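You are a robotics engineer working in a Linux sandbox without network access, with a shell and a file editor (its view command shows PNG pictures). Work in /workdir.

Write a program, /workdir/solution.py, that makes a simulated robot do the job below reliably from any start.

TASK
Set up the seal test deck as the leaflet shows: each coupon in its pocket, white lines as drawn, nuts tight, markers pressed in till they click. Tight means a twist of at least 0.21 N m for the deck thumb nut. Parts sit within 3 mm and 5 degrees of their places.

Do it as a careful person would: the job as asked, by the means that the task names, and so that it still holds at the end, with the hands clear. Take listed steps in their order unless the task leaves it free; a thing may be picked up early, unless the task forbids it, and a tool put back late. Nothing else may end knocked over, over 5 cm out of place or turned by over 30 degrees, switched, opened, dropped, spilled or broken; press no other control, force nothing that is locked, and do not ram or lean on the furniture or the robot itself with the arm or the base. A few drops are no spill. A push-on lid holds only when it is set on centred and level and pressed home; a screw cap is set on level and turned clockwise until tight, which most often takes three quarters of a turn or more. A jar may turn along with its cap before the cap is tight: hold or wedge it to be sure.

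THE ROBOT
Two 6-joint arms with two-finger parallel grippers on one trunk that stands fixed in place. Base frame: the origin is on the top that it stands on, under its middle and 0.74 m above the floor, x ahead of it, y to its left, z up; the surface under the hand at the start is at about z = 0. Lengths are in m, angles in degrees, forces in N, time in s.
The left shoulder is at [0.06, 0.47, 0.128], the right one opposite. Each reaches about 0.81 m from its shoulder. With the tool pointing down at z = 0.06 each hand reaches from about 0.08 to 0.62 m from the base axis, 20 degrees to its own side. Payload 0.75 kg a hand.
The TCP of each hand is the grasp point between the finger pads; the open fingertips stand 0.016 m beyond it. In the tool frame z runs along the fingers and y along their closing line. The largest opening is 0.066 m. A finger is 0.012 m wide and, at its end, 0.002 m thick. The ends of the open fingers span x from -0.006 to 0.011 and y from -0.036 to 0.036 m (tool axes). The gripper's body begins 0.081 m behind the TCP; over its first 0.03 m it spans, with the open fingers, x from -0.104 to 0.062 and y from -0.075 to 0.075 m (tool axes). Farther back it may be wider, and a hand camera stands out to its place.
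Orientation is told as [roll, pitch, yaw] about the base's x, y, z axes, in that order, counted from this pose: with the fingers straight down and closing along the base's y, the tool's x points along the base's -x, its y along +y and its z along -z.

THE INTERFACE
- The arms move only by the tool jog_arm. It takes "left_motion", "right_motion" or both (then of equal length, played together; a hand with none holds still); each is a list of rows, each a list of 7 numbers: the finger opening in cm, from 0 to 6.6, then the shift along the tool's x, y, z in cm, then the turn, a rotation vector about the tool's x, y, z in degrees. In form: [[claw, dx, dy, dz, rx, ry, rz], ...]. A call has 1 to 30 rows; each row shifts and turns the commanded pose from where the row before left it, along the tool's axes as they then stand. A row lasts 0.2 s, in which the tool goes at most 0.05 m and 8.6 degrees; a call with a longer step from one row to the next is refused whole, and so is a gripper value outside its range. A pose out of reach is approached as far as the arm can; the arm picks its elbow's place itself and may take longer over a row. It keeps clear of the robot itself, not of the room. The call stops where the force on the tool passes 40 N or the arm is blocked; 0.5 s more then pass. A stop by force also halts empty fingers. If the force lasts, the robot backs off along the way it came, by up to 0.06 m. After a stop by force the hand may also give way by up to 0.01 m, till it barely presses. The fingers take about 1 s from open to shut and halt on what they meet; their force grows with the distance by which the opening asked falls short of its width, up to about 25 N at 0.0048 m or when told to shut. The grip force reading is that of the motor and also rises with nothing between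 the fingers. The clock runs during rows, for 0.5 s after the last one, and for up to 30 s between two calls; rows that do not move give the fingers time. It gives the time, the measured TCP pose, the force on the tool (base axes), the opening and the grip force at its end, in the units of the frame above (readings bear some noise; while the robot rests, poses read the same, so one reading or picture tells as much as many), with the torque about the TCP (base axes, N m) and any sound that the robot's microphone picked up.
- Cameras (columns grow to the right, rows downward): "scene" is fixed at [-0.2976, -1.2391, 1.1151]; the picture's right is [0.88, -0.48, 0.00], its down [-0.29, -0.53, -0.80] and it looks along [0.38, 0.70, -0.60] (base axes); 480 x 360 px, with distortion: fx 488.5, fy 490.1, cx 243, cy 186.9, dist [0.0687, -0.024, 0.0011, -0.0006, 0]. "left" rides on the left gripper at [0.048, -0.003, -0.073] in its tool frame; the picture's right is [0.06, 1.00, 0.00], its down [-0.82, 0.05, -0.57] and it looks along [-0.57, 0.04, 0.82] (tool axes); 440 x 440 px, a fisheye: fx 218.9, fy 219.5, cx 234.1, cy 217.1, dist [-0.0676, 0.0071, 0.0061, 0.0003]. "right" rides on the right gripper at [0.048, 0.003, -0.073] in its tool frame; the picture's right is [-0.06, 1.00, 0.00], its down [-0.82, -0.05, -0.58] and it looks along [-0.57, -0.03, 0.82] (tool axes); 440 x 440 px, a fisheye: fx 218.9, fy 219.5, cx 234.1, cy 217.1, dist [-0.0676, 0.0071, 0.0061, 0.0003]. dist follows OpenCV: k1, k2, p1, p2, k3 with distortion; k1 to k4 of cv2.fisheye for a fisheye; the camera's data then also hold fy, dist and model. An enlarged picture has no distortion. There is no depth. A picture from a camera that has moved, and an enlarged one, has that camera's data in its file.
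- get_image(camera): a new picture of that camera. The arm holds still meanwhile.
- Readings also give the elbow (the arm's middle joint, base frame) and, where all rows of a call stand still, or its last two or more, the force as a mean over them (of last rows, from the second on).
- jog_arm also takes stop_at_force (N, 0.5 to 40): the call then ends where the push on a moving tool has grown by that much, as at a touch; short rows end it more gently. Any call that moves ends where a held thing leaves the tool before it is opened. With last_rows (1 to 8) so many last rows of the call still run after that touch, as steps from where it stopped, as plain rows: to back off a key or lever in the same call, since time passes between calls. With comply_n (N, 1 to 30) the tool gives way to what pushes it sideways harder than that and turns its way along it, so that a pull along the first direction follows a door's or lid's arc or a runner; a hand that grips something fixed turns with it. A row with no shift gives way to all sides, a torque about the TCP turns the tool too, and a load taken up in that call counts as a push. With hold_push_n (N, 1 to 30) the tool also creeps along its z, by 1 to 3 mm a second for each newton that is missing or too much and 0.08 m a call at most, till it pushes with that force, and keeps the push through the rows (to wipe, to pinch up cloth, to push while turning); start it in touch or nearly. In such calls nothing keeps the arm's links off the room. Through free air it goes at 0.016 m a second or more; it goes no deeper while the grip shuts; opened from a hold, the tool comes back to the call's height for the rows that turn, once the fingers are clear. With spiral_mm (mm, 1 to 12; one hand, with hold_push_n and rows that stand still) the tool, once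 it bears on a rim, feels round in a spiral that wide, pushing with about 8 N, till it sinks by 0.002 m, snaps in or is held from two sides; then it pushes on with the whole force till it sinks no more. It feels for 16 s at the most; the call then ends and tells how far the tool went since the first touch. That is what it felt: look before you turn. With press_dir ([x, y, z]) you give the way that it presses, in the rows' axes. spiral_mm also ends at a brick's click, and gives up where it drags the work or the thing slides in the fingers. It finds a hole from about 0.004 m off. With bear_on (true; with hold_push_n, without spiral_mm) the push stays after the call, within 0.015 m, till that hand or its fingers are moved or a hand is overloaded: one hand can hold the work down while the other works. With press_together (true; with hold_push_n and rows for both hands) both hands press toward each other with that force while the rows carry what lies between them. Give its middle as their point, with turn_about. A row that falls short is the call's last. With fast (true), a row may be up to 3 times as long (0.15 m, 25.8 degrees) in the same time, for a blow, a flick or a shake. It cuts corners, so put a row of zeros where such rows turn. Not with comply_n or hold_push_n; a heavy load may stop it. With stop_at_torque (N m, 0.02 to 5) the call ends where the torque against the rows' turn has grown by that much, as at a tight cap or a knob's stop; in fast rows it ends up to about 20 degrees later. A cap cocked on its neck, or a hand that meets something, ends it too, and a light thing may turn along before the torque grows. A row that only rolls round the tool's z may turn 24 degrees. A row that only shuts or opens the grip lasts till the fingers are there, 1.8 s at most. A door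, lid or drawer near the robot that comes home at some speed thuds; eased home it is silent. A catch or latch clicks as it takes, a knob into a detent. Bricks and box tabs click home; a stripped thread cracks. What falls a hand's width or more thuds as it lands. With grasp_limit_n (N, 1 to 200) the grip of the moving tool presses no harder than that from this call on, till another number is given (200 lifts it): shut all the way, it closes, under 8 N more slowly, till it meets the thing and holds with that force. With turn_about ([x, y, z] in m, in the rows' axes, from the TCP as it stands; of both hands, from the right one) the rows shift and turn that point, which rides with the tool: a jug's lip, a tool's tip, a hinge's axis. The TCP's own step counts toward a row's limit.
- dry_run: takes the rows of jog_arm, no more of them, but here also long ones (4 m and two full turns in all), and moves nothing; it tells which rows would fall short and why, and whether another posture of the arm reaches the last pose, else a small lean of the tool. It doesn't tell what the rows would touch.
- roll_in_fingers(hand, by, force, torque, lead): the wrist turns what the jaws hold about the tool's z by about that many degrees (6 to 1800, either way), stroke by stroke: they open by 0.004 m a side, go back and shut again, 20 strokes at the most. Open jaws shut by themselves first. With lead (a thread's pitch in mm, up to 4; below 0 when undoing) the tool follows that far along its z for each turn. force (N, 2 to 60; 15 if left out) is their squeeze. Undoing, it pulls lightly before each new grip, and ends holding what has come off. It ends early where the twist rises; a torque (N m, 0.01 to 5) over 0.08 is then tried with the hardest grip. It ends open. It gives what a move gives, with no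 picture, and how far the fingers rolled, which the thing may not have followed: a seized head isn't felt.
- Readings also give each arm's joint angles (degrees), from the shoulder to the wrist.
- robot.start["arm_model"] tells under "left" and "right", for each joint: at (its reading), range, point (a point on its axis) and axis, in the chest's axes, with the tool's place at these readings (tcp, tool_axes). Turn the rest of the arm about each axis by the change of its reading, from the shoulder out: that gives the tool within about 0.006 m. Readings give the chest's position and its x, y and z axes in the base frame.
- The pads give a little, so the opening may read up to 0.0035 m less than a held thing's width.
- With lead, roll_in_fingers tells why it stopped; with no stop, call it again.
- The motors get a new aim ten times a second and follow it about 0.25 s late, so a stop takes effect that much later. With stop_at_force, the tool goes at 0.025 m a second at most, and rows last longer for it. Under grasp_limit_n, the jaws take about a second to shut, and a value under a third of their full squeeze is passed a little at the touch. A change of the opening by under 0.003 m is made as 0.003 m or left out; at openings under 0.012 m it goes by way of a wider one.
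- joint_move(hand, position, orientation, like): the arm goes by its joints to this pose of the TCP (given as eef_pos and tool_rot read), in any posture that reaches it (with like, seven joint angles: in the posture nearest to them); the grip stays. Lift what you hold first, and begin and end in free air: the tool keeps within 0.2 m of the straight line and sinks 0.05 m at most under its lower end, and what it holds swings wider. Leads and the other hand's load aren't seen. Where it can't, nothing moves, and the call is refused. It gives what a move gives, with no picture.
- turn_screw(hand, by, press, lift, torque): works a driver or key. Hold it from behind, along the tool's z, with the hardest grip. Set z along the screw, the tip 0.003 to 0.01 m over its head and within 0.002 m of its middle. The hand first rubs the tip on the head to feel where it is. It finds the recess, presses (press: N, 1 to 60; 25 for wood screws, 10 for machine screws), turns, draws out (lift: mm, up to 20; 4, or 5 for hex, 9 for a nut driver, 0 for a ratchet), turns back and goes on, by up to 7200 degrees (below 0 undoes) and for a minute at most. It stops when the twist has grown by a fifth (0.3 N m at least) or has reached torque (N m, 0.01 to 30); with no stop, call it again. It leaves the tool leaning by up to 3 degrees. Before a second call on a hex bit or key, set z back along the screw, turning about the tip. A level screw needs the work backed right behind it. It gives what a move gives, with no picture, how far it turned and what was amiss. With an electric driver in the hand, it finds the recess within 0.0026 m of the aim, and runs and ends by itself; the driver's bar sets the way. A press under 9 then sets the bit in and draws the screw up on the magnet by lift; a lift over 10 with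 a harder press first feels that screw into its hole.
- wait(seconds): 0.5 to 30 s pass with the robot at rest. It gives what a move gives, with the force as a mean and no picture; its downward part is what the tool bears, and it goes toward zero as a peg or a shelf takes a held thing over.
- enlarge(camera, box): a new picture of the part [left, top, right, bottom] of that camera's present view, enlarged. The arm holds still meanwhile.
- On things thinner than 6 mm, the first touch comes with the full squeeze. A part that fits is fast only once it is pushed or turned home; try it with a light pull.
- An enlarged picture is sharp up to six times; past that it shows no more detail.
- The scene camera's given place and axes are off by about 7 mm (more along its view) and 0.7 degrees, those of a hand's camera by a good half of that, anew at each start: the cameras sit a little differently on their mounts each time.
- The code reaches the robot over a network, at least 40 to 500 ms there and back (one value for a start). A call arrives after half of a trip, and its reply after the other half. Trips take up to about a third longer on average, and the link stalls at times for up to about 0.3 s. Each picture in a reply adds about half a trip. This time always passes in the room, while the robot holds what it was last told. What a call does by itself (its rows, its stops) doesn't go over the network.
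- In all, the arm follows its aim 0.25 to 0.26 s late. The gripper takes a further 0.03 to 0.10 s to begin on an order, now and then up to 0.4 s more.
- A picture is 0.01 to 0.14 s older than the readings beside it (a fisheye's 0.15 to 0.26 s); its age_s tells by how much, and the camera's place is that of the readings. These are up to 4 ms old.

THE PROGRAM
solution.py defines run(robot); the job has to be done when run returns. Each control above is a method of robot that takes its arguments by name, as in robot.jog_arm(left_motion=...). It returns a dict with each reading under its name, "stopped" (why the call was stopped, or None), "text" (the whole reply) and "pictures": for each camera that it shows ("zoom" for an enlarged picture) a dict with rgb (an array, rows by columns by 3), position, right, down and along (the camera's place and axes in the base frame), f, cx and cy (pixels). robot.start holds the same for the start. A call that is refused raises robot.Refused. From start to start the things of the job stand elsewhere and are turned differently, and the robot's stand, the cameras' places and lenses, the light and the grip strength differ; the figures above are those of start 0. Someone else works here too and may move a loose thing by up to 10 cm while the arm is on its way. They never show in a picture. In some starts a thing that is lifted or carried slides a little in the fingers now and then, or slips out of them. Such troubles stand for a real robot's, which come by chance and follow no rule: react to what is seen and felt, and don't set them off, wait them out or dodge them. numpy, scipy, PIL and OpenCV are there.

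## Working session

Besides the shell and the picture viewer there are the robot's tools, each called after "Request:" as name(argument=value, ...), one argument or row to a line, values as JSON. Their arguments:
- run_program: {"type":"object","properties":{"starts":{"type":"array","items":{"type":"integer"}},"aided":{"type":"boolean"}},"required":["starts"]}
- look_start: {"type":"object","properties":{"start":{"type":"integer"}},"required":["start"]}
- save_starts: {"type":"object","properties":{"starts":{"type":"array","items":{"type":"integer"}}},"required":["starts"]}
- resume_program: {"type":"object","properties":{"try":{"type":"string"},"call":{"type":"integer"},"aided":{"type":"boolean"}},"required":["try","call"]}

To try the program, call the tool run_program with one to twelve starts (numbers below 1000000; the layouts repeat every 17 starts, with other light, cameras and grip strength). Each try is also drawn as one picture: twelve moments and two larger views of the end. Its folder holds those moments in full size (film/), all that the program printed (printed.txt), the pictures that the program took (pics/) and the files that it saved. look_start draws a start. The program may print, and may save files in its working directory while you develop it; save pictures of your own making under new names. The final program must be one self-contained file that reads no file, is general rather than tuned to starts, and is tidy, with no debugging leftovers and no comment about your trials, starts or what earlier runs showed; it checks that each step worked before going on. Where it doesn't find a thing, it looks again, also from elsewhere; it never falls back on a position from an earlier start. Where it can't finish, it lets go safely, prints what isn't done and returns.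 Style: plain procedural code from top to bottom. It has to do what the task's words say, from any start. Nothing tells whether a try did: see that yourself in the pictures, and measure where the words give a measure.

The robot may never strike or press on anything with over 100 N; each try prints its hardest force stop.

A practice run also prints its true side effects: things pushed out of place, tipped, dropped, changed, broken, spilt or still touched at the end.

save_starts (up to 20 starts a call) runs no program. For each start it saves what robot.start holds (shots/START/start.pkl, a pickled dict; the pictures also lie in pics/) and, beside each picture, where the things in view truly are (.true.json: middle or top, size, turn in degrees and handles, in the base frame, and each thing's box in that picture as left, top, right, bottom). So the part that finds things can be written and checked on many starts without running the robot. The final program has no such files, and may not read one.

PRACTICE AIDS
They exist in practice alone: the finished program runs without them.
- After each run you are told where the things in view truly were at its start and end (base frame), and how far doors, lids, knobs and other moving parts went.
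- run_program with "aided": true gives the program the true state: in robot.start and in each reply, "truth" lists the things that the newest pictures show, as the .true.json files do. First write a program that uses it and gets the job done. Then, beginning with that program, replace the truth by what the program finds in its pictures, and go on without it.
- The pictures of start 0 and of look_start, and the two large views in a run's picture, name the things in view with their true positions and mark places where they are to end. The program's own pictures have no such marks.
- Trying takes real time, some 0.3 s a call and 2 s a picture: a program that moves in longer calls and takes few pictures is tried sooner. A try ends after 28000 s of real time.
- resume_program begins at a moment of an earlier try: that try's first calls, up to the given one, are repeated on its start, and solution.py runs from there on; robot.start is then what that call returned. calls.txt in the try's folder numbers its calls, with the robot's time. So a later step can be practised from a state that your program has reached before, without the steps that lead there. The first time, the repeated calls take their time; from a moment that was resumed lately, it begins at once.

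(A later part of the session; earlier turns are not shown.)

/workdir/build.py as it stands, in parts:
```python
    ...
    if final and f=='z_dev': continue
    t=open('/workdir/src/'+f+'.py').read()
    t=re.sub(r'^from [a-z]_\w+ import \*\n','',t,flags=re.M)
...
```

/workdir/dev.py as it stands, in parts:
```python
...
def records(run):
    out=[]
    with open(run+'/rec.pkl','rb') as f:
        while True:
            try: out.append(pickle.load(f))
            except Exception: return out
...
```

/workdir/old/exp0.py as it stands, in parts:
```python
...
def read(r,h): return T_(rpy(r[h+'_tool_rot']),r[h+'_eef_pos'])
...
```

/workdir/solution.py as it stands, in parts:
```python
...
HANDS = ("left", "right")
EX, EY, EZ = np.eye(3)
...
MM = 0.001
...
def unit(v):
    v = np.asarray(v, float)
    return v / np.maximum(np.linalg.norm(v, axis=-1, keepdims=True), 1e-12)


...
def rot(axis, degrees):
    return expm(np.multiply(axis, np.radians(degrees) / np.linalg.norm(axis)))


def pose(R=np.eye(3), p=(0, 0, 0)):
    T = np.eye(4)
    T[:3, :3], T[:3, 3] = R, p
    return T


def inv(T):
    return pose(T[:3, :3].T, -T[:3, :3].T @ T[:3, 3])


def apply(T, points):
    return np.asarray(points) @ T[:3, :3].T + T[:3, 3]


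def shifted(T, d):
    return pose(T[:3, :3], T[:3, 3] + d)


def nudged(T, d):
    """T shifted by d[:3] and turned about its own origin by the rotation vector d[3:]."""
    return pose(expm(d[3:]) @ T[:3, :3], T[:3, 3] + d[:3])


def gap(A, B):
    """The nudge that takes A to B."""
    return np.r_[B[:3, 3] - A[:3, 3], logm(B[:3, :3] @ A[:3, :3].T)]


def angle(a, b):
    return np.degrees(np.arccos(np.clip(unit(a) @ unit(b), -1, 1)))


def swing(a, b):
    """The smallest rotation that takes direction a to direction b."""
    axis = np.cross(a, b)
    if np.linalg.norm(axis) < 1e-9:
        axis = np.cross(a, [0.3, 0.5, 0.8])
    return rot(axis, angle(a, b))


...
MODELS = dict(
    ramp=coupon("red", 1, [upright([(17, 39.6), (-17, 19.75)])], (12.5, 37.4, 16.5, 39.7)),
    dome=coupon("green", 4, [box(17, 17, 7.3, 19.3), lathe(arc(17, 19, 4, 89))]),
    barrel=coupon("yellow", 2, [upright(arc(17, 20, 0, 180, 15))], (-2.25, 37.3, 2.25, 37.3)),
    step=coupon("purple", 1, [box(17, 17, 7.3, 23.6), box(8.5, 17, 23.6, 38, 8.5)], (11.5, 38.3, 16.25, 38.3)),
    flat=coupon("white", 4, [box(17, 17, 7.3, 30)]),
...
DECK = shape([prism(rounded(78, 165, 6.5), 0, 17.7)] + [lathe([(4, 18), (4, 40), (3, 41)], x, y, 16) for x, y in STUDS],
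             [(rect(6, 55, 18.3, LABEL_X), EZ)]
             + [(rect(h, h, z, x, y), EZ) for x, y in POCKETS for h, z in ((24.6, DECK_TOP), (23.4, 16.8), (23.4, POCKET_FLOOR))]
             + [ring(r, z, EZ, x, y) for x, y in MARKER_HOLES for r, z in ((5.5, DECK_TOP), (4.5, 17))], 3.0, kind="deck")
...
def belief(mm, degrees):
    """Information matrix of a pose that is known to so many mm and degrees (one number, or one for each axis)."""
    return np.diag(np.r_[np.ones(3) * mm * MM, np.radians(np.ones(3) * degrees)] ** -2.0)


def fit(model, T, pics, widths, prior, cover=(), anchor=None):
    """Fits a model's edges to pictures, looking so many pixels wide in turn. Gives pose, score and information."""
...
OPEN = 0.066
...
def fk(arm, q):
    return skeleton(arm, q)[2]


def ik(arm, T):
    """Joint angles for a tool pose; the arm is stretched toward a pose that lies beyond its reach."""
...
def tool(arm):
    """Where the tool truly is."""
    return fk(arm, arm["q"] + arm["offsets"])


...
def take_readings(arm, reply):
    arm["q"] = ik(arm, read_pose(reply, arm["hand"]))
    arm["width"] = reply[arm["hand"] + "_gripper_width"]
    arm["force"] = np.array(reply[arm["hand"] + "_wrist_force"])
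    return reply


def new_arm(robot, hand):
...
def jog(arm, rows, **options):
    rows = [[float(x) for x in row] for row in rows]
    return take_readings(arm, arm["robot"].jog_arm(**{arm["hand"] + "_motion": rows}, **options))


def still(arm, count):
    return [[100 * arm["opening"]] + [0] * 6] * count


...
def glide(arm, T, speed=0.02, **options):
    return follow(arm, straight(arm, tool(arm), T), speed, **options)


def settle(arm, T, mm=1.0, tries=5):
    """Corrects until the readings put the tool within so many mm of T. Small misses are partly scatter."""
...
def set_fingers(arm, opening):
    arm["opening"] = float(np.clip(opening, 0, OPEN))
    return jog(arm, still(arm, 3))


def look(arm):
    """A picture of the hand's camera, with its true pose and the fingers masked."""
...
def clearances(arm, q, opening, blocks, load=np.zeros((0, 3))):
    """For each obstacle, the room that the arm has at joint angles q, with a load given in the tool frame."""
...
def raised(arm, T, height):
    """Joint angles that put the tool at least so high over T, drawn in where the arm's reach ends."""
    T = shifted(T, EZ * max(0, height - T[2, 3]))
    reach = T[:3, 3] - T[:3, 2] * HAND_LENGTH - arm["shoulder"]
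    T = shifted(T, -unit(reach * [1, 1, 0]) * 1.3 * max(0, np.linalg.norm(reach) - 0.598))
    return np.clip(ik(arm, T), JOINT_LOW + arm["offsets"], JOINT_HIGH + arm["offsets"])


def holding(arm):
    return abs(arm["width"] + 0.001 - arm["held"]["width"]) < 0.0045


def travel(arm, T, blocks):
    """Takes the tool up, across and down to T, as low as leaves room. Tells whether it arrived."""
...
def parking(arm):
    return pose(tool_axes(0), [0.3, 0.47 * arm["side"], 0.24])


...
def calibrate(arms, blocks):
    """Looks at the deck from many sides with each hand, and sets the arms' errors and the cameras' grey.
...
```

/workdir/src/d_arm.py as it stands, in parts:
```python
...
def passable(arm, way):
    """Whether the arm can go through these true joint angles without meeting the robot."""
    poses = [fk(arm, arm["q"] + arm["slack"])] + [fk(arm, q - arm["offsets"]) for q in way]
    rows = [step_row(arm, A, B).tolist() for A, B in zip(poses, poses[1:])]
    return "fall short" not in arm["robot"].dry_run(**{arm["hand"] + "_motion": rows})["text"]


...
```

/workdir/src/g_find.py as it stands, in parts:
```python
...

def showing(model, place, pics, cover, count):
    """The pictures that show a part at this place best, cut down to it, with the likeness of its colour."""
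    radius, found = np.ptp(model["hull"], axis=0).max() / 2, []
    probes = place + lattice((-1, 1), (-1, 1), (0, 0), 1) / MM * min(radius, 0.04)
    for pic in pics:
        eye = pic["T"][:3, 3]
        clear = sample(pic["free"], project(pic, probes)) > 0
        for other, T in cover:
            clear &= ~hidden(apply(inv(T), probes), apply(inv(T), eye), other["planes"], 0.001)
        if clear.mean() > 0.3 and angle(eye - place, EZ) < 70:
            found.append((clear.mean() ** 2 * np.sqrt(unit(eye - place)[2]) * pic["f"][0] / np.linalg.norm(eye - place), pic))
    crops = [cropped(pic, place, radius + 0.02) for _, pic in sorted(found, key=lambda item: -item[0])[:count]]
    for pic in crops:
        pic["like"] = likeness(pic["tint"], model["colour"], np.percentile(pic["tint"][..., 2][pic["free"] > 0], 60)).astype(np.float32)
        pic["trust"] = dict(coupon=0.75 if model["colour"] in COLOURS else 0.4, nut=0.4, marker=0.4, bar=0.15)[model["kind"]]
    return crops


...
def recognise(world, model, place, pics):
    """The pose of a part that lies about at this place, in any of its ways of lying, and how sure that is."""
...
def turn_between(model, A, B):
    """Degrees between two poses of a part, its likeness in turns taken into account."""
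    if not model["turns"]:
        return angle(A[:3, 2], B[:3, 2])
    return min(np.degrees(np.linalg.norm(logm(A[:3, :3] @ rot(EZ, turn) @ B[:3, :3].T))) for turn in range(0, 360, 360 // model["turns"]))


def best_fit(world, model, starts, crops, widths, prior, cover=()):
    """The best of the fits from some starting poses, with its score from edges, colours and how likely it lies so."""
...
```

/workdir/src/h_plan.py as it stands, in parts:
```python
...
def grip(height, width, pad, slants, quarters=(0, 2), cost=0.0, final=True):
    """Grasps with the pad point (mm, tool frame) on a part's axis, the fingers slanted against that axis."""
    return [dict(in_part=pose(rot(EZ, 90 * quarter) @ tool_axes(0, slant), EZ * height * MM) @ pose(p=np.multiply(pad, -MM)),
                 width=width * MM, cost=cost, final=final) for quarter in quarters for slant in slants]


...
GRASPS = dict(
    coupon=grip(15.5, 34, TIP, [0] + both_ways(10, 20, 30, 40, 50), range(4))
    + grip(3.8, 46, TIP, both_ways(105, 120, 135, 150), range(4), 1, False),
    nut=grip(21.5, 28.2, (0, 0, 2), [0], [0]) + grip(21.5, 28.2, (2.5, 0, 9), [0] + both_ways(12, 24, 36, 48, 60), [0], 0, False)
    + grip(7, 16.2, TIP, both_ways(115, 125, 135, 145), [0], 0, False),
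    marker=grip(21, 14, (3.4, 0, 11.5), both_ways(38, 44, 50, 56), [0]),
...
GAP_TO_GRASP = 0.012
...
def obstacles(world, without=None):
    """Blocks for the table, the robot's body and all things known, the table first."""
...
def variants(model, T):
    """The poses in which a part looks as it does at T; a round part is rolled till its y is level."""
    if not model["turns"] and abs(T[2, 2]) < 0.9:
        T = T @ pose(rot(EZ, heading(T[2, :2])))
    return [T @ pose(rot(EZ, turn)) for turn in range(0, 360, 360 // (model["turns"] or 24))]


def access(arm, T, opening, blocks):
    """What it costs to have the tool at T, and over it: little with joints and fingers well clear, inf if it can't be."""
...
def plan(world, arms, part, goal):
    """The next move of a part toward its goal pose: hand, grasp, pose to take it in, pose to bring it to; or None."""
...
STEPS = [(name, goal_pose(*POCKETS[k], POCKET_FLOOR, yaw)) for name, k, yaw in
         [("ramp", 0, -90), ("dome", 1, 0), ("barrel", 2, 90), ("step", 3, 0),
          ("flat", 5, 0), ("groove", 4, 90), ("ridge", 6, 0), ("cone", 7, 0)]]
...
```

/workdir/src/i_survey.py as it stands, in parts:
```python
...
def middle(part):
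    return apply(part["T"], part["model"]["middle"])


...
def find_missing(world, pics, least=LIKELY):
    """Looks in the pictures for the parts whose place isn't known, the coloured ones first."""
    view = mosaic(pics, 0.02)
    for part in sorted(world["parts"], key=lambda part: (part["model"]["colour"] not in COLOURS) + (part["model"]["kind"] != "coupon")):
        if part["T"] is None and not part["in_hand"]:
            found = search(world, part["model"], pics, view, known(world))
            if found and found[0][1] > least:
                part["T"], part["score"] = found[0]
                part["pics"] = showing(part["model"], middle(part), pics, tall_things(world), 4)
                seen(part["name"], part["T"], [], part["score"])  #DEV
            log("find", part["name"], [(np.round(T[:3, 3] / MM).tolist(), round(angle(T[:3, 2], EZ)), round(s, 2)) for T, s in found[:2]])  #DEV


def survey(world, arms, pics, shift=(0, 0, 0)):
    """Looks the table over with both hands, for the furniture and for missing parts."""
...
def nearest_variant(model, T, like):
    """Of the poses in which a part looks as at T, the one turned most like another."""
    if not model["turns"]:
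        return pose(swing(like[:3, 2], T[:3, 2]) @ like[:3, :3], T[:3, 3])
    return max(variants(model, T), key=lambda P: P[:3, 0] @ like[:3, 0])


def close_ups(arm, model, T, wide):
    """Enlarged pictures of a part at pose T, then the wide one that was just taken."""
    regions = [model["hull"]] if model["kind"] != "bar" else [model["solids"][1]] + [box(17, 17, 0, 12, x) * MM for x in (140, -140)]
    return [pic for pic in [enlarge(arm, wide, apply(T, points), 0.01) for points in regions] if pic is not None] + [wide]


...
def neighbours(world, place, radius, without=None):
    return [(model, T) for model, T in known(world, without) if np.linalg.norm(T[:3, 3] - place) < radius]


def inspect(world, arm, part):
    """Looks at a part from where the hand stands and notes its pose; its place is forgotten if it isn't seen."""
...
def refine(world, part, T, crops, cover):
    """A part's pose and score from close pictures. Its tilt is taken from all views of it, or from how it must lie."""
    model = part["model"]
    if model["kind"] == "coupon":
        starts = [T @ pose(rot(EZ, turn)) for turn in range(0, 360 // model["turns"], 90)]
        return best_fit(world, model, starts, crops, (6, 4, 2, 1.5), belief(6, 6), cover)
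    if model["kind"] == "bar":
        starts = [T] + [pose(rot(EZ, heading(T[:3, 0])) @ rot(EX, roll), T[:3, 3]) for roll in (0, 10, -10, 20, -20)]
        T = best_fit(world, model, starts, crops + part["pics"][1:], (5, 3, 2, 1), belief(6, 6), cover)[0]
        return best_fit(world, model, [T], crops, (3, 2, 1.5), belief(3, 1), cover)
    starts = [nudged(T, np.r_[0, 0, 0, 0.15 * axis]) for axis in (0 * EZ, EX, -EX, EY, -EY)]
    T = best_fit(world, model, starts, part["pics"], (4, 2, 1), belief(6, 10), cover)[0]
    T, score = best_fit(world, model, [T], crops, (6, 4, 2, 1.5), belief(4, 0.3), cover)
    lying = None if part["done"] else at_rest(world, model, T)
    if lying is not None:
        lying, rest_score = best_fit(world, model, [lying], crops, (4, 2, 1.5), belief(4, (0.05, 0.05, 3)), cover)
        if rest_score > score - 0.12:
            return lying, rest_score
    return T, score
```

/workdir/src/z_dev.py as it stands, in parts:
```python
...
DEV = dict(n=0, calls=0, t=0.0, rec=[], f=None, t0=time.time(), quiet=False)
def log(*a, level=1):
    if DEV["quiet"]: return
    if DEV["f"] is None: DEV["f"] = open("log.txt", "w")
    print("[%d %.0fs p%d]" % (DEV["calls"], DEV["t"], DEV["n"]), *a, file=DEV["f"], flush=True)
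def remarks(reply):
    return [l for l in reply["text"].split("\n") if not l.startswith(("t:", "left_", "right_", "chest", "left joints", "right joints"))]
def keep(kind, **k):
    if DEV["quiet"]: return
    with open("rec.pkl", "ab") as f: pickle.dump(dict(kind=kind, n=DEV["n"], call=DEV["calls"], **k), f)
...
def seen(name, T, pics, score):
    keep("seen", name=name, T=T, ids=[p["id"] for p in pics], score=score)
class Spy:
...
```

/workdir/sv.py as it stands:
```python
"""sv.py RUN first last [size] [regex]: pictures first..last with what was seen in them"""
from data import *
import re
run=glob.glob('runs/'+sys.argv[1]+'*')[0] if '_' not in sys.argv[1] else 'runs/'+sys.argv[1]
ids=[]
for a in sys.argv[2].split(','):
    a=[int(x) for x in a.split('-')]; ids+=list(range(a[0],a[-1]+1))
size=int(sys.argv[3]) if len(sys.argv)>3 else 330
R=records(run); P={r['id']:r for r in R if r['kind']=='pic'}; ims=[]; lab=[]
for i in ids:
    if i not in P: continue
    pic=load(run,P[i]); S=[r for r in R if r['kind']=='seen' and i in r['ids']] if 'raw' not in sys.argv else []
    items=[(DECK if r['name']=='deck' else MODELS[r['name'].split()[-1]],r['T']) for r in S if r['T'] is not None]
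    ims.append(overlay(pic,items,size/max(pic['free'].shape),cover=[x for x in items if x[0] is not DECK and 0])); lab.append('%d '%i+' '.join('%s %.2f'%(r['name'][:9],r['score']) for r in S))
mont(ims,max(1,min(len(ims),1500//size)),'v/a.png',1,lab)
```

View /workdir/v/a.png

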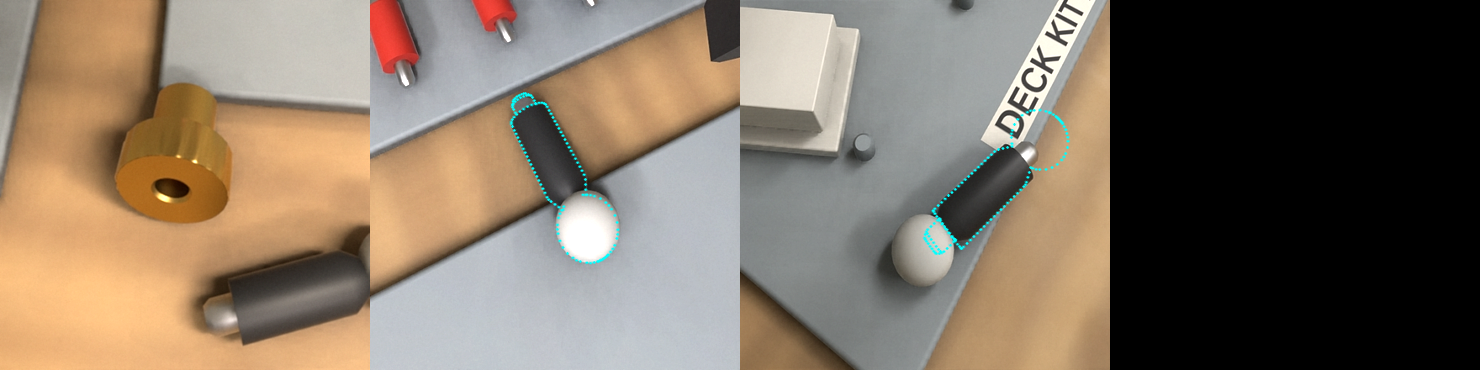

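```bash
cd /workdir && python3 - <<'E'
def sub(f,a,b,c=1):
    s=open('src/'+f).read(); assert s.count(a)>=1,(f,a); open('src/'+f,'w').write(s.replace(a,b) if c==0 else s.replace(a,b,c))
sub('i_survey.py','''    starts = [nudged(T, np.r_[0, 0, 0, 0.15 * axis]) for axis in (0 * EZ, EX, -EX, EY, -EY)]
''','''    starts = [T] if part["done"] else [T, recognise(world, model, apply(T, model["middle"]), crops[-1:])[0]]
    T = best_fit(world, model, [T for T in starts if T is not None], crops, (6, 4, 2, 1.5), belief(6, 8), cover)[0]
    starts = [nudged(T, np.r_[0, 0, 0, 0.15 * axis]) for axis in (0 * EZ, EX, -EX, EY, -EY)]
''')
sub('i_survey.py','''                part["T"], part["score"] = found[0]
''','''                part["T"], part["score"] = found[0]
                part["doubts"] *= 0
''')
E
cat > src/j_move.py <<'E'
from i_survey import *
# ---------------------------------------------------------------- picking up and setting down

def use(world, arms, arm):
    """Clears the way for one hand by parking the other."""
    for other in arms.values():
        if other is not arm and np.linalg.norm(tool(other)[:3, 3] - parking(other)[:3, 3]) > 0.03:
            travel(other, parking(other), obstacles(world))


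def over(arm, T, height):
    """The pose so high over T, or as near to that as the arm reaches."""
    return fk(arm, raised(arm, T, T[2, 3] + height))


def load_pose(arm):
    return tool(arm) @ arm["held"]["in_tool"]


def let_go(world, arm):
    """Opens the fingers a little, lifts the hand clear and notes where the part was left."""
    held = arm["held"]
    held["part"].update(in_hand=False, T=load_pose(arm), pics=[])
    arm["held"] = None
    set_fingers(arm, max(held["width"], arm["width"]) + 0.009)
    glide(arm, over(arm, tool(arm), 0.055))
    set_fingers(arm, OPEN)


def pick_up(world, move, part):
    """Looks at the part from over it and grips it. Tells whether the hand holds it."""
    arm, grasp, model = move["arm"], move["grasp"], part["model"]
    part["T"] = move["T"]
    T = part["T"] @ grasp["in_part"]
    way = [raised(arm, P, height) for P, height in ((tool(arm), 0.15), (T, 0.15), (T, T[2, 3] + 0.06), (T, 0))]
    if not passable(arm, way) or not travel(arm, over(arm, T, 0.06), obstacles(world)):
        log("no way")  #DEV
        part["doubts"][move["index"]] += 6
        return False
    inspect(world, arm, part)
    if part["T"] is None or np.linalg.norm(part["T"][:3, 3] - move["T"][:3, 3]) > 0.012 or turn_between(model, part["T"], move["T"]) > 12:
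        return False
    T, blocks = part["T"] @ grasp["in_part"], obstacles(world, part)[1:]
    openings = [min(OPEN, grasp["width"] + spare) for spare in (0.026, 0.018, GAP_TO_GRASP)]
    arm["opening"] = max(openings, key=lambda opening: min(0.008, clearances(arm, ik(arm, T), opening, blocks).min()))
    glide(arm, over(arm, T, 0.025))
    settle(arm, over(arm, T, 0.025), 2)
    reached = glide(arm, T, 0.01) and settle(arm, T, 1.2)
    log("at grasp", np.round(gap(T, tool(arm))[:3] / MM, 1), arm["force"], arm["opening"])  #DEV
    arm["held"] = dict(part=part, model=model, width=grasp["width"], in_tool=inv(tool(arm)) @ part["T"])
    if reached:
        set_fingers(arm, 0)
    log("shut", arm["width"])  #DEV
    if not reached or not holding(arm):
        part["doubts"][move["index"]] += 1
        let_go(world, arm)
        return False
    arm["held"]["in_tool"] = squared(arm["held"]["in_tool"], grasp, model)
    part.update(in_hand=True, T=None, doubts=0 * part["doubts"])
    glide(arm, over(arm, tool(arm), 0.025), 0.012)
    return True


def squared(in_tool, grasp, model):
    """A part's pose in the hand once the jaws have centred it and set it square between them."""
    across = in_tool[:3, :3] @ grasp["in_part"][:3, 1] if model["turns"] else EY - in_tool[:3, 2] * in_tool[1, 2]
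    centre = apply(in_tool, grasp["centre"])
    return pose(swing(across, EY), centre * [1, 0, 1]) @ shifted(in_tool, -centre)


def measure_hold(world, arm):
    """Measures how the held part sits in the hand, in which it may have slid. Gives the pictures, or None."""
    held, wide, hand = arm["held"], look(arm), tool(arm)
    model, T, axes = held["model"], load_pose(arm), np.kron(np.eye(2), hand[:3, :3])
    prior = axes @ belief((3, 0.3, 3), (0.5, 5, 0.5)) @ axes.T
    pics = close_ups(arm, model, T, wide)
    crops = showing(model, apply(T, model["middle"]), pics, (), 4, 0.05)
    slides = [pose(rot(EY, turn), np.multiply(shift, MM)) for turn, shift in
              [(0, (0, 0, 0)), (0, (0, 0, 6)), (0, (0, 0, -5)), (0, (5, 0, 0)), (0, (-5, 0, 0)), (12, (0, 0, 0)), (-12, (0, 0, 0))]]
    fits = [fit(model, hand @ slide @ held["in_tool"], crops, (5, 3, 2, 1.5), prior, anchor=T)[:2] for slide in slides]
    T, score = max([(fits[0][0], fits[0][1] + 0.04)] + fits[1:], key=lambda item: item[1])
    seen("held " + held["part"]["name"], T, pics, score)  #DEV
    change = gap(held["in_tool"], inv(hand) @ T)  #DEV
    log("hold", round(score, 2), np.round(change[:3] / MM, 1), np.round(np.degrees(change[3:]), 1), "w", arm["width"], [round(s, 2) for _, s in fits])  #DEV
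    if score > 0.35:
        held["in_tool"] = inv(hand) @ T
        return pics


def measure_deck(world, arm, pics):
    """The deck's pose as this hand sees it from here, or None."""
    cover = neighbours(world, world["deck"][:3, 3], 0.25) + ([] if arm["held"] is None else [(arm["held"]["model"], load_pose(arm))])
    T = fit(DECK, world["deck"], pics[-1:], (6, 3, 1.5), belief(3, 1), cover)[0]
    T, score, _ = fit(DECK, T, pics, (3, 1.5, 1), belief(3, 1), cover, world["deck"])
    seen("deck", T, pics, score)  #DEV
    change = gap(world["deck"], T)  #DEV
    log("deck", round(score, 2), np.round(change[:3] / MM, 1), np.round(np.degrees(change[3:]), 1))  #DEV
    return T if score > 0.3 else None


def press(arm, newtons, rows, way=-EZ, **options):
    """Creeps along a way of the base frame till the tool pushes with so many newtons."""
    arm["slack"] = np.zeros(6)
    return jog(arm, still(arm, rows), hold_push_n=newtons, press_dir=[float(x) for x in tool(arm)[:3, :3].T @ way], **options)


def best_hold(world, arm, target):
    """The variant of a target pose to which the hand can best bring what it holds, looking inward; and the cost."""
    held, blocks = arm["held"], np.array(obstacles(world))
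    inward = (world["deck"][:3, 3] - target[:3, 3]) * [2, 2, 0]
    tools = [(T, T @ inv(held["in_tool"])) for T in variants(held["model"], target)]
    return min(((T, access(arm, P, held["width"] + 0.008, blocks) + inward @ P[:3, 0]) for T, P in tools), key=lambda item: item[1])


def set_down(world, arm, target):
    """Sets the held part down on the table."""
    held = arm["held"]
    T = best_hold(world, arm, target)[0]
    travel(arm, shifted(T, EZ * 0.02) @ inv(held["in_tool"]), obstacles(world))
    if holding(arm):
        measure_hold(world, arm)
        settle(arm, shifted(T, EZ * 0.004) @ inv(held["in_tool"]), 2)
        press(arm, 2, 5)
        log("set down", np.round(gap(T, load_pose(arm))[:3] / MM, 1), arm["force"])  #DEV
    let_go(world, arm)
E
cat > src/k_fit.py <<'E'
from j_move import *
# ---------------------------------------------------------------- fitting the parts to the deck

def lifted(arm, T, height):
    """The tool pose that has the held part so high over pose T."""
    return T @ pose(p=EZ * height) @ inv(arm["held"]["in_tool"])


def height_over(arm, T):
    return (load_pose(arm)[:3, 3] - T[:3, 3]) @ T[:3, 2]


def where(arm, T, word=""):  #DEV
    d = gap(T, load_pose(arm))  #DEV
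    log("  at", word, np.round(d[:3] / MM, 1), np.round(np.degrees(d[3:]), 1), arm["force"], arm["width"])  #DEV


def line_up(world, arm, goal, height):
    """Brings the held part over its pose on the deck, going by pictures of both. Gives that pose, or None."""
    held = arm["held"]
    T, cost = best_hold(world, arm, world["deck"] @ goal)
    log("line up", held["part"]["name"], round(cost, 1))  #DEV
    goal = inv(world["deck"]) @ T
    for _ in range(3):
        before = held["in_tool"]
        arrived = cost < np.inf and travel(arm, lifted(arm, T, height), obstacles(world))
        pics = measure_hold(world, arm) if arrived and holding(arm) else None
        deck = None if pics is None else measure_deck(world, arm, pics)
        if deck is None:
            return None
        T = nearest_variant(held["model"], deck @ goal, load_pose(arm))
        if np.abs(apply(before, held["model"]["hull"]) - apply(held["in_tool"], held["model"]["hull"])).max() < 0.004:
            break
    return T


def lower(arm, T, start, end):
    """Lines the held part up closely at one height over pose T, and lowers it straight to another."""
    glide(arm, lifted(arm, T, start), 0.01)
    settle(arm, lifted(arm, T, start), 0.8, 6)
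    where(arm, T, "over")  #DEV
    glide(arm, lifted(arm, T, end), 0.004)
    where(arm, T, "down")  #DEV
    return height_over(arm, T)


def seat_coupon(world, arm, goal):
    T = line_up(world, arm, goal, 0.028)
    if T is None:
        return False
    if lower(arm, T, 0.0115, -0.002) > 0.0025:
        press(arm, 8, 10, spiral_mm=3)
        where(arm, T, "spiral")  #DEV
    return True


def seat_bar(world, arm, goal):
    T = line_up(world, arm, goal, 0.046)
    if T is None:
        return False
    lower(arm, T, 0.036, 0.027)
    if lower(arm, T, 0.027, -0.002) > 0.003:
        press(arm, 8, 10, spiral_mm=3)
        where(arm, T, "spiral")  #DEV
    return True


def screw_on(world, arm, goal):
    T = line_up(world, arm, goal, 0.03)
    if T is None:
        return False
    lower(arm, T, 0.0145, 0.004)
    press(arm, 4, 5)
    where(arm, T, "press")  #DEV
    for _ in range(3):
        reply = take_readings(arm, arm["robot"].roll_in_fingers(hand=arm["hand"], by=720, force=15, torque=0.3, lead=1.25))
        where(arm, T, "rolled")  #DEV
        if reply["stopped"]:
            break
    return True


def press_in(world, arm, goal):
    T = line_up(world, arm, goal, 0.025)
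    if T is None:
        return False
    lower(arm, T, 0.0105, 0.001)
    press(arm, 18, 10)
    where(arm, T, "press")  #DEV
    return True


def is_seated(world, arm, part, goal):
    """Looks whether a part has its pose on the deck. Along the line of sight a picture tells less."""
    part["done"] = True
    pics = inspect(world, arm, part)
    deck = measure_deck(world, arm, pics)
    if part["T"] is None or deck is None:
        return False
    model, T = part["model"], nearest_variant(part["model"], deck @ goal, part["T"])
    miss = middle(part) - apply(T, model["middle"])
    sight = unit(middle(part) - pics[-1]["T"][:3, 3])
    log("seated?", part["name"], np.round(miss / MM, 1), "along %.1f across %.1f turn %.1f" % (miss @ sight / MM, np.linalg.norm(np.cross(miss, sight)) / MM, turn_between(model, T, part["T"])))  #DEV
    return abs(miss @ sight) < 0.006 and np.linalg.norm(np.cross(miss, sight)) < 0.0022 and turn_between(model, T, part["T"]) < 4.5
E
cat > src/m_main.py <<'E'
from k_fit import *
# ---------------------------------------------------------------- the job

FITTERS = dict(coupon=seat_coupon, bar=seat_bar, nut=screw_on, marker=press_in)


def carry_out(world, arms, name, goal):
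    """Brings a part of this name to its pose on the deck. Tells whether it is seen to be there."""
    searches = 0
    for _ in range(14):
        save_state(world, arms, name)  #DEV
        spare = [part for part in world["parts"] if part["name"] == name and not part["done"]]
        moves = [(plan(world, arms, part, world["deck"] @ goal), part) for part in spare if part["T"] is not None]
        moves = [item for item in moves if item[0] is not None]
        if not moves:
            searches += 1
            if searches > 2:
                return False
            for part in spare:
                part["T"] = None
            survey(world, arms, [], (0.03 * (searches - 1), 0, 0))
            continue
        move, part = min(moves, key=lambda item: item[0]["cost"])
        arm = move["arm"]
        log("=== ", name, arm["hand"], "final" if move["final"] else "relay", round(move["cost"], 1), "lean", round(angle((move["T"] @ move["grasp"]["in_part"])[:3, 2], -EZ)), "grasp", move["index"])  #DEV
        use(world, arms, arm)
        if not pick_up(world, move, part):
            continue
        if not move["final"]:
            set_down(world, arm, move["target"])
            continue
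        save_state(world, arms, name + " held")  #DEV
        fitted = FITTERS[part["model"]["kind"]](world, arm, goal)
        let_go(world, arm)
        part["done"] = fitted and is_seated(world, arm, part, goal)
        if part["done"]:
            part["T"] = nearest_variant(part["model"], world["deck"] @ goal, part["T"])
            return True
    return False


def run(robot):
    robot = Spy(robot)  #DEV
    arms = {hand: new_arm(robot, hand) for hand in HANDS} if not RESUME else None
    parts = [dict(name=name, model=MODELS[name], T=None, score=0, pics=[], in_hand=False, done=False,
                  doubts=np.zeros(2 * len(GRASPS[MODELS[name]["kind"]]))) for name, _ in STEPS]
    world = dict(deck=None, furniture=None, parts=parts)
    if RESUME:
        world, arms = load_state(robot, MODELS, GRASPS)
    else:
        for arm in arms.values():
            travel(arm, parking(arm), obstacles(world))
        world["deck"], pics = calibrate(arms, obstacles(world))
        survey(world, arms, pics)
    for name, goal in STEPS[sum(part["done"] for part in world["parts"]):]:
        if not carry_out(world, arms, name, goal):
            print("Not done:", name)
            break
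    use(world, arms, None)
    log("wall", time.time() - DEV["t0"])  #DEV
E
rm src/k_main.py
cat >> src/z_dev.py <<'E'
RESUME = None
def save_state(world, arms, step):
    parts = [dict({k: v for k, v in p.items() if k != "model"}, pics=[]) for p in world["parts"]]
    A = {h: {k: v for k, v in a.items() if k != "robot"} for h, a in arms.items()}
    for a in A.values():
        if a["held"] is not None:
            a["held"] = dict(a["held"], model=None, part=[k for k, p in enumerate(world["parts"]) if p is a["held"]["part"]][0])
    keep("state", world=dict(world, parts=parts), arms=A, step=step)
def load_state(robot, MODELS, GRASPS):
    import base64
    r = pickle.loads(base64.b64decode(RESUME))
    world, arms = r["world"], r["arms"]
    DEV["calls"] = r["call"]
    for p in world["parts"]:
        p["model"] = MODELS[p["name"]]
        p.setdefault("pics", [])
        if len(p["doubts"]) != 2 * len(GRASPS[p["model"]["kind"]]): p["doubts"] = np.zeros(2 * len(GRASPS[p["model"]["kind"]]))
    for a in arms.values():
        a["robot"] = robot
        if a["held"] is not None:
            a["held"]["part"] = world["parts"][a["held"]["part"]]
            a["held"]["model"] = a["held"]["part"]["model"]
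    return world, arms
E
python3 - <<'E'
def sub(f,a,b,c=1):
    s=open('/workdir/src/'+f).read(); assert s.count(a)>=1,(f,a); open('/workdir/src/'+f,'w').write(s.replace(a,b) if c==0 else s.replace(a,b,c))
sub('h_plan.py','width=width * MM, cost=cost, final=final) for quarter','centre=EZ * height * MM, width=width * MM, cost=cost, final=final) for quarter')
sub('g_find.py','def showing(model, place, pics, cover, count):','def showing(model, place, pics, cover, count, least=0.3):')
sub('g_find.py','if clear.mean() > 0.3 and angle(eye - place, EZ) < 70:','if clear.mean() > least and angle(eye - place, EZ) < 85 - 50 * least:')
E
cat > mk.sh <<'E'
#!/bin/bash
# mk.sh [RUN STEP-regex [nth]] : builds solution.py; with arguments, to resume from that saved state
cd /workdir && python3 build.py solution.py a_geom z_dev b_shapes c_vision d_arm e_ways f_calib g_find h_plan i_survey j_move k_fit m_main || exit 1
if [ -n "$1" ]; then python3 - "$@" <<'P'
import sys,re,base64,pickle; sys.path.insert(0,'/workdir')
from dev import records
S=[r for r in records('runs/'+sys.argv[1]) if r['kind']=='state' and re.fullmatch(sys.argv[2],r['step'])]
r=S[int(sys.argv[3]) if len(sys.argv)>3 else 0]
s=open('solution.py').read().replace('RESUME = None','RESUME = %r'%base64.b64encode(pickle.dumps(r)).decode())
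open('solution.py','w').write(s); print('resume at call',r['call'],'of',[x['call'] for x in S])
P
fi
python3 -c "import solution"
E
cat build.py; ./mk.sh 011_start34 cone; sed -n '1,3p' runs/011_start34/calls.txt; grep -n "=== *cone" runs/011_start34/log.txt;  wc -l runs/011_start34/calls.txt; tail -1 runs/011_start34/log.txt
```

```text
import sys,re
final='--final' in sys.argv
args=[a for a in sys.argv[1:] if a!='--final']
out=[]
for f in args[1:]:
    if final and f=='z_dev': continue
    t=open('/workdir/src/'+f+'.py').read()
    t=re.sub(r'^from [a-z]_\w+ import \*\n','',t,flags=re.M)
    if final: t=re.sub(r'^.*#DEV\n','',t,flags=re.M)
    out.append(t.strip('\n')+'\n')
open('/workdir/'+args[0],'w').write('\n\n'.join(out))
resume at call 387 of [387]
1 2.4 s jog_arm
2 6.0 s jog_arm
3 9.3 s jog_arm
397:[387 606s p128] ===  cone left final 3.1 lean 20
411 runs/011_start34/calls.txt
[411 643s p136] wall 611.7440748214722
```

Request:
resume_program(
  try="011_start34",
  call=387,
)

```text
start 34: the program ran to its end; ended at 1210 s after 261 calls; force stops 1, the hardest at 41 N; side effects: none; picture: runs/012_start34/film.png
truly, at the start (base frame, m): deck plate middle [0.38, -0.016, 0.021], turned -87.0 degrees; ramp coupon middle [0.318, 0.436, 0.025], turned -94.0 degrees; dome coupon middle [0.365, -0.339, 0.026], turned -90.0 degrees; barrel coupon middle [0.36, 0.289, 0.027], turned -90.0 degrees; step coupon middle [0.382, -0.251, 0.027], turned 75.0 degrees; groove coupon middle [0.3, -0.257, 0.026], turned 101.0 degrees; flat coupon middle [0.439, 0.325, 0.023], turned -32.0 degrees; ridge coupon middle [0.229, -0.269, 0.027], turned 170.0 degrees; cone coupon middle [0.291, 0.198, 0.027], turned 152.0 degrees; clamp bar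 middle [0.356, -0.414, 0.043], turned 0.0 degrees; deck thumb nut middle [0.551, 0.285, 0.014], turned 168.0 degrees; tracking marker middle [0.248, 0.367, 0.016], turned -156.0 degrees; deck thumb nut middle [0.187, 0.185, 0.014], turned -32.0 degrees; tracking marker middle [0.478, 0.386, 0.016], turned -50.0 degrees; coupon board middle [0.37, 0.299, 0.011], turned -90.0 degrees; deck leaflet middle [0.618, -0.002, 0.133], turned -88.0 degrees
truly, at the end (base frame, m): deck plate middle [0.38, -0.016, 0.021], turned -87.0 degrees; ramp coupon middle [0.409, 0.072, 0.032], turned -87.0 degrees; dome coupon middle [0.413, 0.015, 0.03], turned -88.0 degrees; barrel coupon middle [0.416, -0.043, 0.031], turned -87.0 degrees; step coupon middle [0.418, -0.102, 0.031], turned 3.0 degrees; groove coupon middle [0.342, 0.069, 0.03], turned 93.0 degrees; flat coupon middle [0.345, 0.011, 0.027], turned -87.0 degrees; ridge coupon middle [0.347, -0.047, 0.031], turned -177.0 degrees; cone coupon middle [0.351, -0.104, 0.031], turned 3.0 degrees; clamp bar middle [0.38, -0.017, 0.047], turned -87.0 degrees; deck thumb nut middle [0.373, 0.126, 0.045], turned -131.0 degrees; tracking marker middle [0.248, 0.367, 0.016], turned -156.0 degrees; deck thumb nut middle [0.187, 0.185, 0.014], turned -32.0 degrees; tracking marker middle [0.478, 0.386, 0.016], turned -50.0 degrees; yellow hose plug middle [0.282, 0.492, 0.015], turned -178.0 degrees; red hose plug middle [0.316, 0.492, 0.015], turned 0.0 degrees
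Not done: nut
```

```bash
cd /workdir && grep -v settle runs/012_start34/log.txt | sed 's/np.float64//g' | cut -c1-330 | head -75
```

```text
[387 0s p0] ===  cone left final 3.1 lean 20 grasp 4
[388 611s p0]    > jog_arm ['stops so far: 1, the hardest at 41 N']
[390 614s p0]    > jog_arm ['stops so far: 1, the hardest at 41 N']
[392 614s p2] inspect cone 1.01 ([0.1, -0.3, -0.9], 'turned 0.4 tilt 0.4')
[393 616s p2]    > jog_arm ['stops so far: 1, the hardest at 41 N']
[394 617s p2]    > jog_arm ['stops so far: 1, the hardest at 41 N']
[395 618s p2]    > jog_arm ['stops so far: 1, the hardest at 41 N']
[396 620s p2]    > jog_arm ['stops so far: 1, the hardest at 41 N']
[397 621s p2]    > jog_arm ['stops so far: 1, the hardest at 41 N']
[398 622s p2]    > jog_arm ['stops so far: 1, the hardest at 41 N']
[399 623s p2]    > jog_arm ['stops so far: 1, the hardest at 41 N']
[400 624s p2]    > jog_arm ['stops so far: 1, the hardest at 41 N']
[401 625s p2]    > jog_arm ['stops so far: 1, the hardest at 41 N']
[401 625s p2] at grasp [-0.8  1.5 -1. ] [-0.3  0.5  0.2] 0.06
[402 626s p2]    > jog_arm ['stops so far: 1, the hardest at 41 N']
[402 626s p2] shut 0.0447
[403 628s p2]    > jog_arm ['stops so far: 1, the hardest at 41 N']
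[404 630s p2]    > jog_arm ['stops so far: 1, the hardest at 41 N']
[405 631s p2]    > jog_arm ['stops so far: 1, the hardest at 41 N']
[405 631s p2] ===  cone left final 3.1 lean 20 grasp 15
[407 638s p2]    > jog_arm ['stops so far: 1, the hardest at 41 N']
[408 639s p2]    > jog_arm ['stops so far: 1, the hardest at 41 N']
[410 639s p4] inspect cone 1.04 ([-0.0, 1.2, 1.2], 'turned 0.8 tilt 0.3')
[411 640s p4]    > jog_arm ['stops so far: 1, the hardest at 41 N']
[412 642s p4]    > jog_arm ['stops so far: 1, the hardest at 41 N']
[413 644s p4]    > jog_arm ['stops so far: 1, the hardest at 41 N']
[414 645s p4]    > jog_arm ['stops so far: 1, the hardest at 41 N']
[415 646s p4]    > jog_arm ['stops so far: 1, the hardest at 41 N']
[415 646s p4] at grasp [-0.1 -0.8  0.4] [-0.2  1.1 -1.8] 0.06
[416 647s p4]    > jog_arm ['stops so far: 1, the hardest at 41 N']
[416 647s p4] shut 0.0328
[417 649s p4]    > jog_arm ['stops so far: 1, the hardest at 41 N']
[417 649s p4] line up cone 2.4
[418 656s p4]    > jog_arm ['stops so far: 1, the hardest at 41 N']
[419 658s p4]    > jog_arm ['stops so far: 1, the hardest at 41 N']
[421 658s p6] hold 0.71 [-1.8  0.2 -0.3] [0.2 0.3 0. ] w 0.0328 [(0.67), (0.68), (0.67), (0.29), (0.67), (0.67), (0.67)]
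[421 658s p6] deck 0.74 [-0.3 -0.4 -0.7] [-0.3  0.3  0. ]
[422 660s p6]    > jog_arm ['stops so far: 1, the hardest at 41 N']
[423 662s p6]    > jog_arm ['stops so far: 1, the hardest at 41 N']
[424 663s p6]    > jog_arm ['stops so far: 1, the hardest at 41 N']
[425 664s p6]    > jog_arm ['stops so far: 1, the hardest at 41 N']
[426 665s p6]    > jog_arm ['stops so far: 1, the hardest at 41 N']
[427 666s p6]    > jog_arm ['stops so far: 1, the hardest at 41 N']
[428 667s p6]    > jog_arm ['stops so far: 1, the hardest at 41 N']
[428 667s p6]   at over [ 1.9 -2.  14.9] [-0.7 -0.5  0.2] [ 1.8 -2.4 -0.5] 0.0328
[429 669s p6]    > jog_arm ['stops so far: 1, the hardest at 41 N']
[429 669s p6]   at down [ 0.3 -1.5  6.1] [-0.5 -0.1 -0.1] [0.2 0.7 8.2] 0.0328
[430 677s p6]    > jog_arm ['the left tool went since the first touch: [-0.0008, 0.0014, -0.0067]', 'stops so far: 1, the hardest at 41 N', 'stopped in row 10 (left hand): it sank and bears again, or is held from two sides; the commanded pose is now the measured one']
[430 677s p6]   at spiral [-0.5 -0.7 -0.2] [-1.2 -0.  -0.1] [ 1.5 -1.6  4.5] 0.0328
[431 679s p6]    > jog_arm ['stops so far: 1, the hardest at 41 N']
[432 681s p6]    > jog_arm ['stops so far: 1, the hardest at 41 N']
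[433 682s p6]    > jog_arm ['stops so far: 1, the hardest at 41 N']
[435 682s p8] inspect cone 0.91 ([0.1, 1.6, -1.0], 'turned 2.0 tilt 0.7')
[435 682s p8] deck 0.71 [-0.2 -0.4 -0.1] [-0.  -0.  -0.1]
[435 682s p8] seated? cone [-0.1  0.7 -1.2] along 1.2 across 0.6 turn 0.8
[435 682s p8] ===  bar right final 0.4 lean 1 grasp 28
[436 687s p8]    > jog_arm ['stops so far: 1, the hardest at 41 N']
[438 690s p8]    > jog_arm ['stops so far: 1, the hardest at 41 N']
[441 690s p11] inspect bar 0.86 ([-1.2, -0.1, 3.7], 'turned 2.0 tilt 1.4')
[442 692s p11]    > jog_arm ['stops so far: 1, the hardest at 41 N']
[443 693s p11]    > jog_arm ['stops so far: 1, the hardest at 41 N']
[444 694s p11]    > jog_arm ['stops so far: 1, the hardest at 41 N']
[445 695s p11]    > jog_arm ['stops so far: 1, the hardest at 41 N']
[446 696s p11]    > jog_arm ['stops so far: 1, the hardest at 41 N']
[447 697s p11]    > jog_arm ['stops so far: 1, the hardest at 41 N']
[447 697s p11] at grasp [-0.5  0.6 -0.9] [-0.1 -1.1 -1.2] 0.038
[448 699s p11]    > jog_arm ['stops so far: 1, the hardest at 41 N']
[448 699s p11] shut 0.0135
[449 700s p11]    > jog_arm ['stops so far: 1, the hardest at 41 N']
[449 700s p11] line up bar 0.5
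[450 705s p11]    > jog_arm ['stops so far: 1, the hardest at 41 N']
[453 705s p14] hold 0.7 [-1.1  0.1  2.2] [-0.6 -0.   0.2] w 0.0135 [(0.66), (0.62), (0.66), (0.5), (0.66), (0.5), (0.66)]
[453 705s p14] deck 0.78 [0.8 0.3 0.8] [-0.2  0.5  0.1]
[454 707s p14]    > jog_arm ['stops so far: 1, the hardest at 41 N']
[455 708s p14]    > jog_arm ['stops so far: 1, the hardest at 41 N']
```

```bash
cd /workdir && sed -i 's/"left joints", "right joints"))/"left joints", "right joints", "stops so far"))/' src/z_dev.py && cat > lg <<'E'
#!/bin/bash
# lg RUN [first call] [last call] [regex]
f=$(ls -d /workdir/runs/$1* | head -1)/log.txt
sed "s/np.float64//g; s/, 'stops so far[^']*'//; s/  */ /g" $f | grep -v "> [a-z_]* \['stops so far" | awk -v a=${2:-0} -v b=${3:-99999} '{n=substr($1,2)+0; if (n>=a && n<=b) print}' | grep -E "${4:-.}" | if [ -z "$4" ]; then grep -v settle; else cat; fi | cut -c1-${W:-300}
E
chmod +x lg; ./lg 012 453 | head -70; ./lg 012 421 429 settle
```

```text
[453 705s p14] hold 0.7 [-1.1 0.1 2.2] [-0.6 -0. 0.2] w 0.0135 [(0.66), (0.62), (0.66), (0.5), (0.66), (0.5), (0.66)]
[453 705s p14] deck 0.78 [0.8 0.3 0.8] [-0.2 0.5 0.1]
[460 714s p14] at over [ 0.3 -0.7 39.4] [ 0.2 -0.2 -0. ] [ 1.3 1.3 -3.5] 0.0135
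[461 715s p14] at down [ 0.8 -0.2 30.3] [ 0.3 -0.3 -0. ] [ 2.4 2.8 -1.9] 0.0135
[468 723s p14] at over [-0.4 -0.2 25.5] [-0.1 0.1 -0. ] [ 1.9 3.2 -2.6] 0.0135
[469 725s p14] at down [ 1.1 1.1 18.5] [ 1.2 -0.9 0. ] [-3.6 -4.2 15.2] 0.0135
[470 728s p14] > jog_arm ['the right tool went since the first touch: [-0.0028, -0.0012, -0.0186]', 'stopped in row 10 (right hand): it sank and bears again, or is held from two sides; the commanded pose is now the measured one']
[470 728s p14] at spiral [-0.6 -0.2 -0.2] [ 0.6 -2.1 -0.1] [-3.2 -3.6 -3.4] 0.0135
[476 734s p17] inspect bar 0.79 ([1.0, 3.3, 4.6], 'turned 1.7 tilt 0.1')
[476 734s p17] deck 0.73 [0.7 0.3 1. ] [-0.1 0.2 0.2]
[476 734s p17] seated? bar [0.5 3.1 4.3] along -4.9 across 1.9 turn 0.2
[476 734s p17] === nut left relay 13.8 lean 54 grasp 15
[481 750s p19] inspect nut 0.96 ([3.6, -1.2, -2.9], 'turned 7.5 tilt 180.0')
[486 756s p19] at grasp [ 0.5 0. -0.8] [ 3.1 0.1 -1.3] 0.0422
[487 758s p19] shut 0.0276
[490 763s p19] === nut left relay 13.5 lean 54 grasp 15
[494 771s p21] inspect nut 0.74 ([4.4, -0.1, -1.0], 'turned 7.1 tilt 180.0')
[504 782s p21] at grasp [-0.9 0.1 -1.7] [-0.5 0.4 -0.9] 0.0422
[505 784s p21] shut 0.0156
[510 796s p23] hold 0.75 [ 0.6 0.1 -0.2] [0.1 1.3 0. ] w 0.0156 [(0.71), (0.71), (0.68), (0.7), (0.7), (0.64), (0.7)]
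[516 804s p23] set down [ 1.3 -3.6 4.7] [-0.3 0.3 0.1]
[519 809s p23] === nut right relay 5.3 lean 53 grasp 27
[524 823s p25] inspect nut 0.98 ([0.7, 0.8, -5.2], 'turned 1.1 tilt 90.0')
[526 827s p25] at grasp [ 0.4 0.2 -0.6] [0.5 1.6 0.7] 0.0542
[527 828s p25] shut 0.0278
[532 838s p27] hold 0.78 [-0.6 0.1 0.4] [0.1 0.8 0.1] w 0.0278 [(0.74), (0.75), (0.74), (0.75), (0.74), (0.75), (0.74)]
[538 846s p27] set down [0.8 1.5 2.7] [ 0.9 1.4 -0.2]
[541 850s p27] === nut left final 0.1 lean 1 grasp 0
[546 864s p29] inspect nut 1.0 ([1.0, -1.4, -4.3], 'turned 1.0 tilt 0.0')
[553 872s p29] at grasp [-0.3 0.5 -1.1] [ 1.4 -2.2 -0.5] 0.0542
[554 874s p29] shut 0.0263
[555 876s p29] line up nut -0.1
[558 881s p31] hold 0.77 [-1.2 0.2 -0.4] [0.1 0.5 0. ] w 0.0263 [(0.73), (0.35), (0.73), (0.1), (0.73), (0.73), (0.73)]
[558 881s p31] deck 0.63 [-0.5 0.5 -0.4] [-0.2 0.1 -0.1]
[565 889s p31] at over [-0.1 -0.4 13.1] [ 0. -0. -0.3] [ 1.9 -2. -1.3] 0.0263
[566 891s p31] at down [ 0.3 -1.2 6.6] [-0.4 -0.3 -0.2] [ 0. -0.9 5.4] 0.0263
[567 893s p31] at press [ 0.3 -1.2 6.6] [-0.4 -0.3 -0.2] [ 0.7 -1.7 2.5] 0.0263
[568 944s p31] at rolled [ 0.7 -2.1 2.2] [0.4 0.2 3.5] [-0.2 1. -0.2] 0.0408
[569 995s p31] at rolled [-0.2 -1.6 -4.6] [0.5 0.2 5.3] [ 0.9 -1.3 -0.8] 0.0398
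[570 1067s p31] at rolled [ 1.4 -5. -6.3] [-0.5 0.1 28.1] [-0.3 -0.2 0.7] 0.066
[575 1071s p33] inspect nut 0.83 ([-2.3, 5.1, 7.5], 'turned 2.5 tilt 2.3')
[575 1071s p33] deck 0.63 [-1. 0.3 0.5] [ 0. -0.1 -0.2]
[575 1071s p33] seated? nut [ 0.2 0.2 -0.2] along 0.1 across 0.3 turn 2.4
[575 1071s p33] === nut left relay 11.8 lean 45 grasp 16
[580 1083s p35] inspect nut 0.23 ([147.7, -52.5, -29.3], 'turned 179.9 tilt 0.0')
[614 1148s p51] find nut [([269.0, 498.0, 12.0], 66, (0.42)), ([188.0, 185.0, -2.0], 4, (0.39))]
[648 1210s p67] find nut [([281.0, 480.0, 10.0], 78, (0.37)), ([242.0, 481.0, 8.0], 82, (0.36))]
[648 1210s p67] wall 833.5707211494446
[422 660s p6] settle [3.9 0.3 3.3] [-0.31 -0.23 0.62]
[423 662s p6] settle [ 3.1 -0.1 4.3] [-0.31 -0.23 0.52]
[424 663s p6] settle [ 1. -0.8 1.9] [-0.31 -0.14 0.18]
[425 664s p6] settle [-0.7 0.8 -0.9] [ 0.48 0.18 -0.11]
[426 665s p6] settle [-0.6 0.5 -0.9] [ 0.39 0.18 -0.21]
[427 666s p6] settle [ 0.4 -1.1 -3.2] [-0.1 -0.13 -0.03]
[428 667s p6] settle [-1.6 1.7 -3.3] [ 0.68 0.47 -0.22]
```

```bash
cd /workdir && python3 sv.py 012_start34 2,4,6,5,12-14 370
```

```text
(no output)
```

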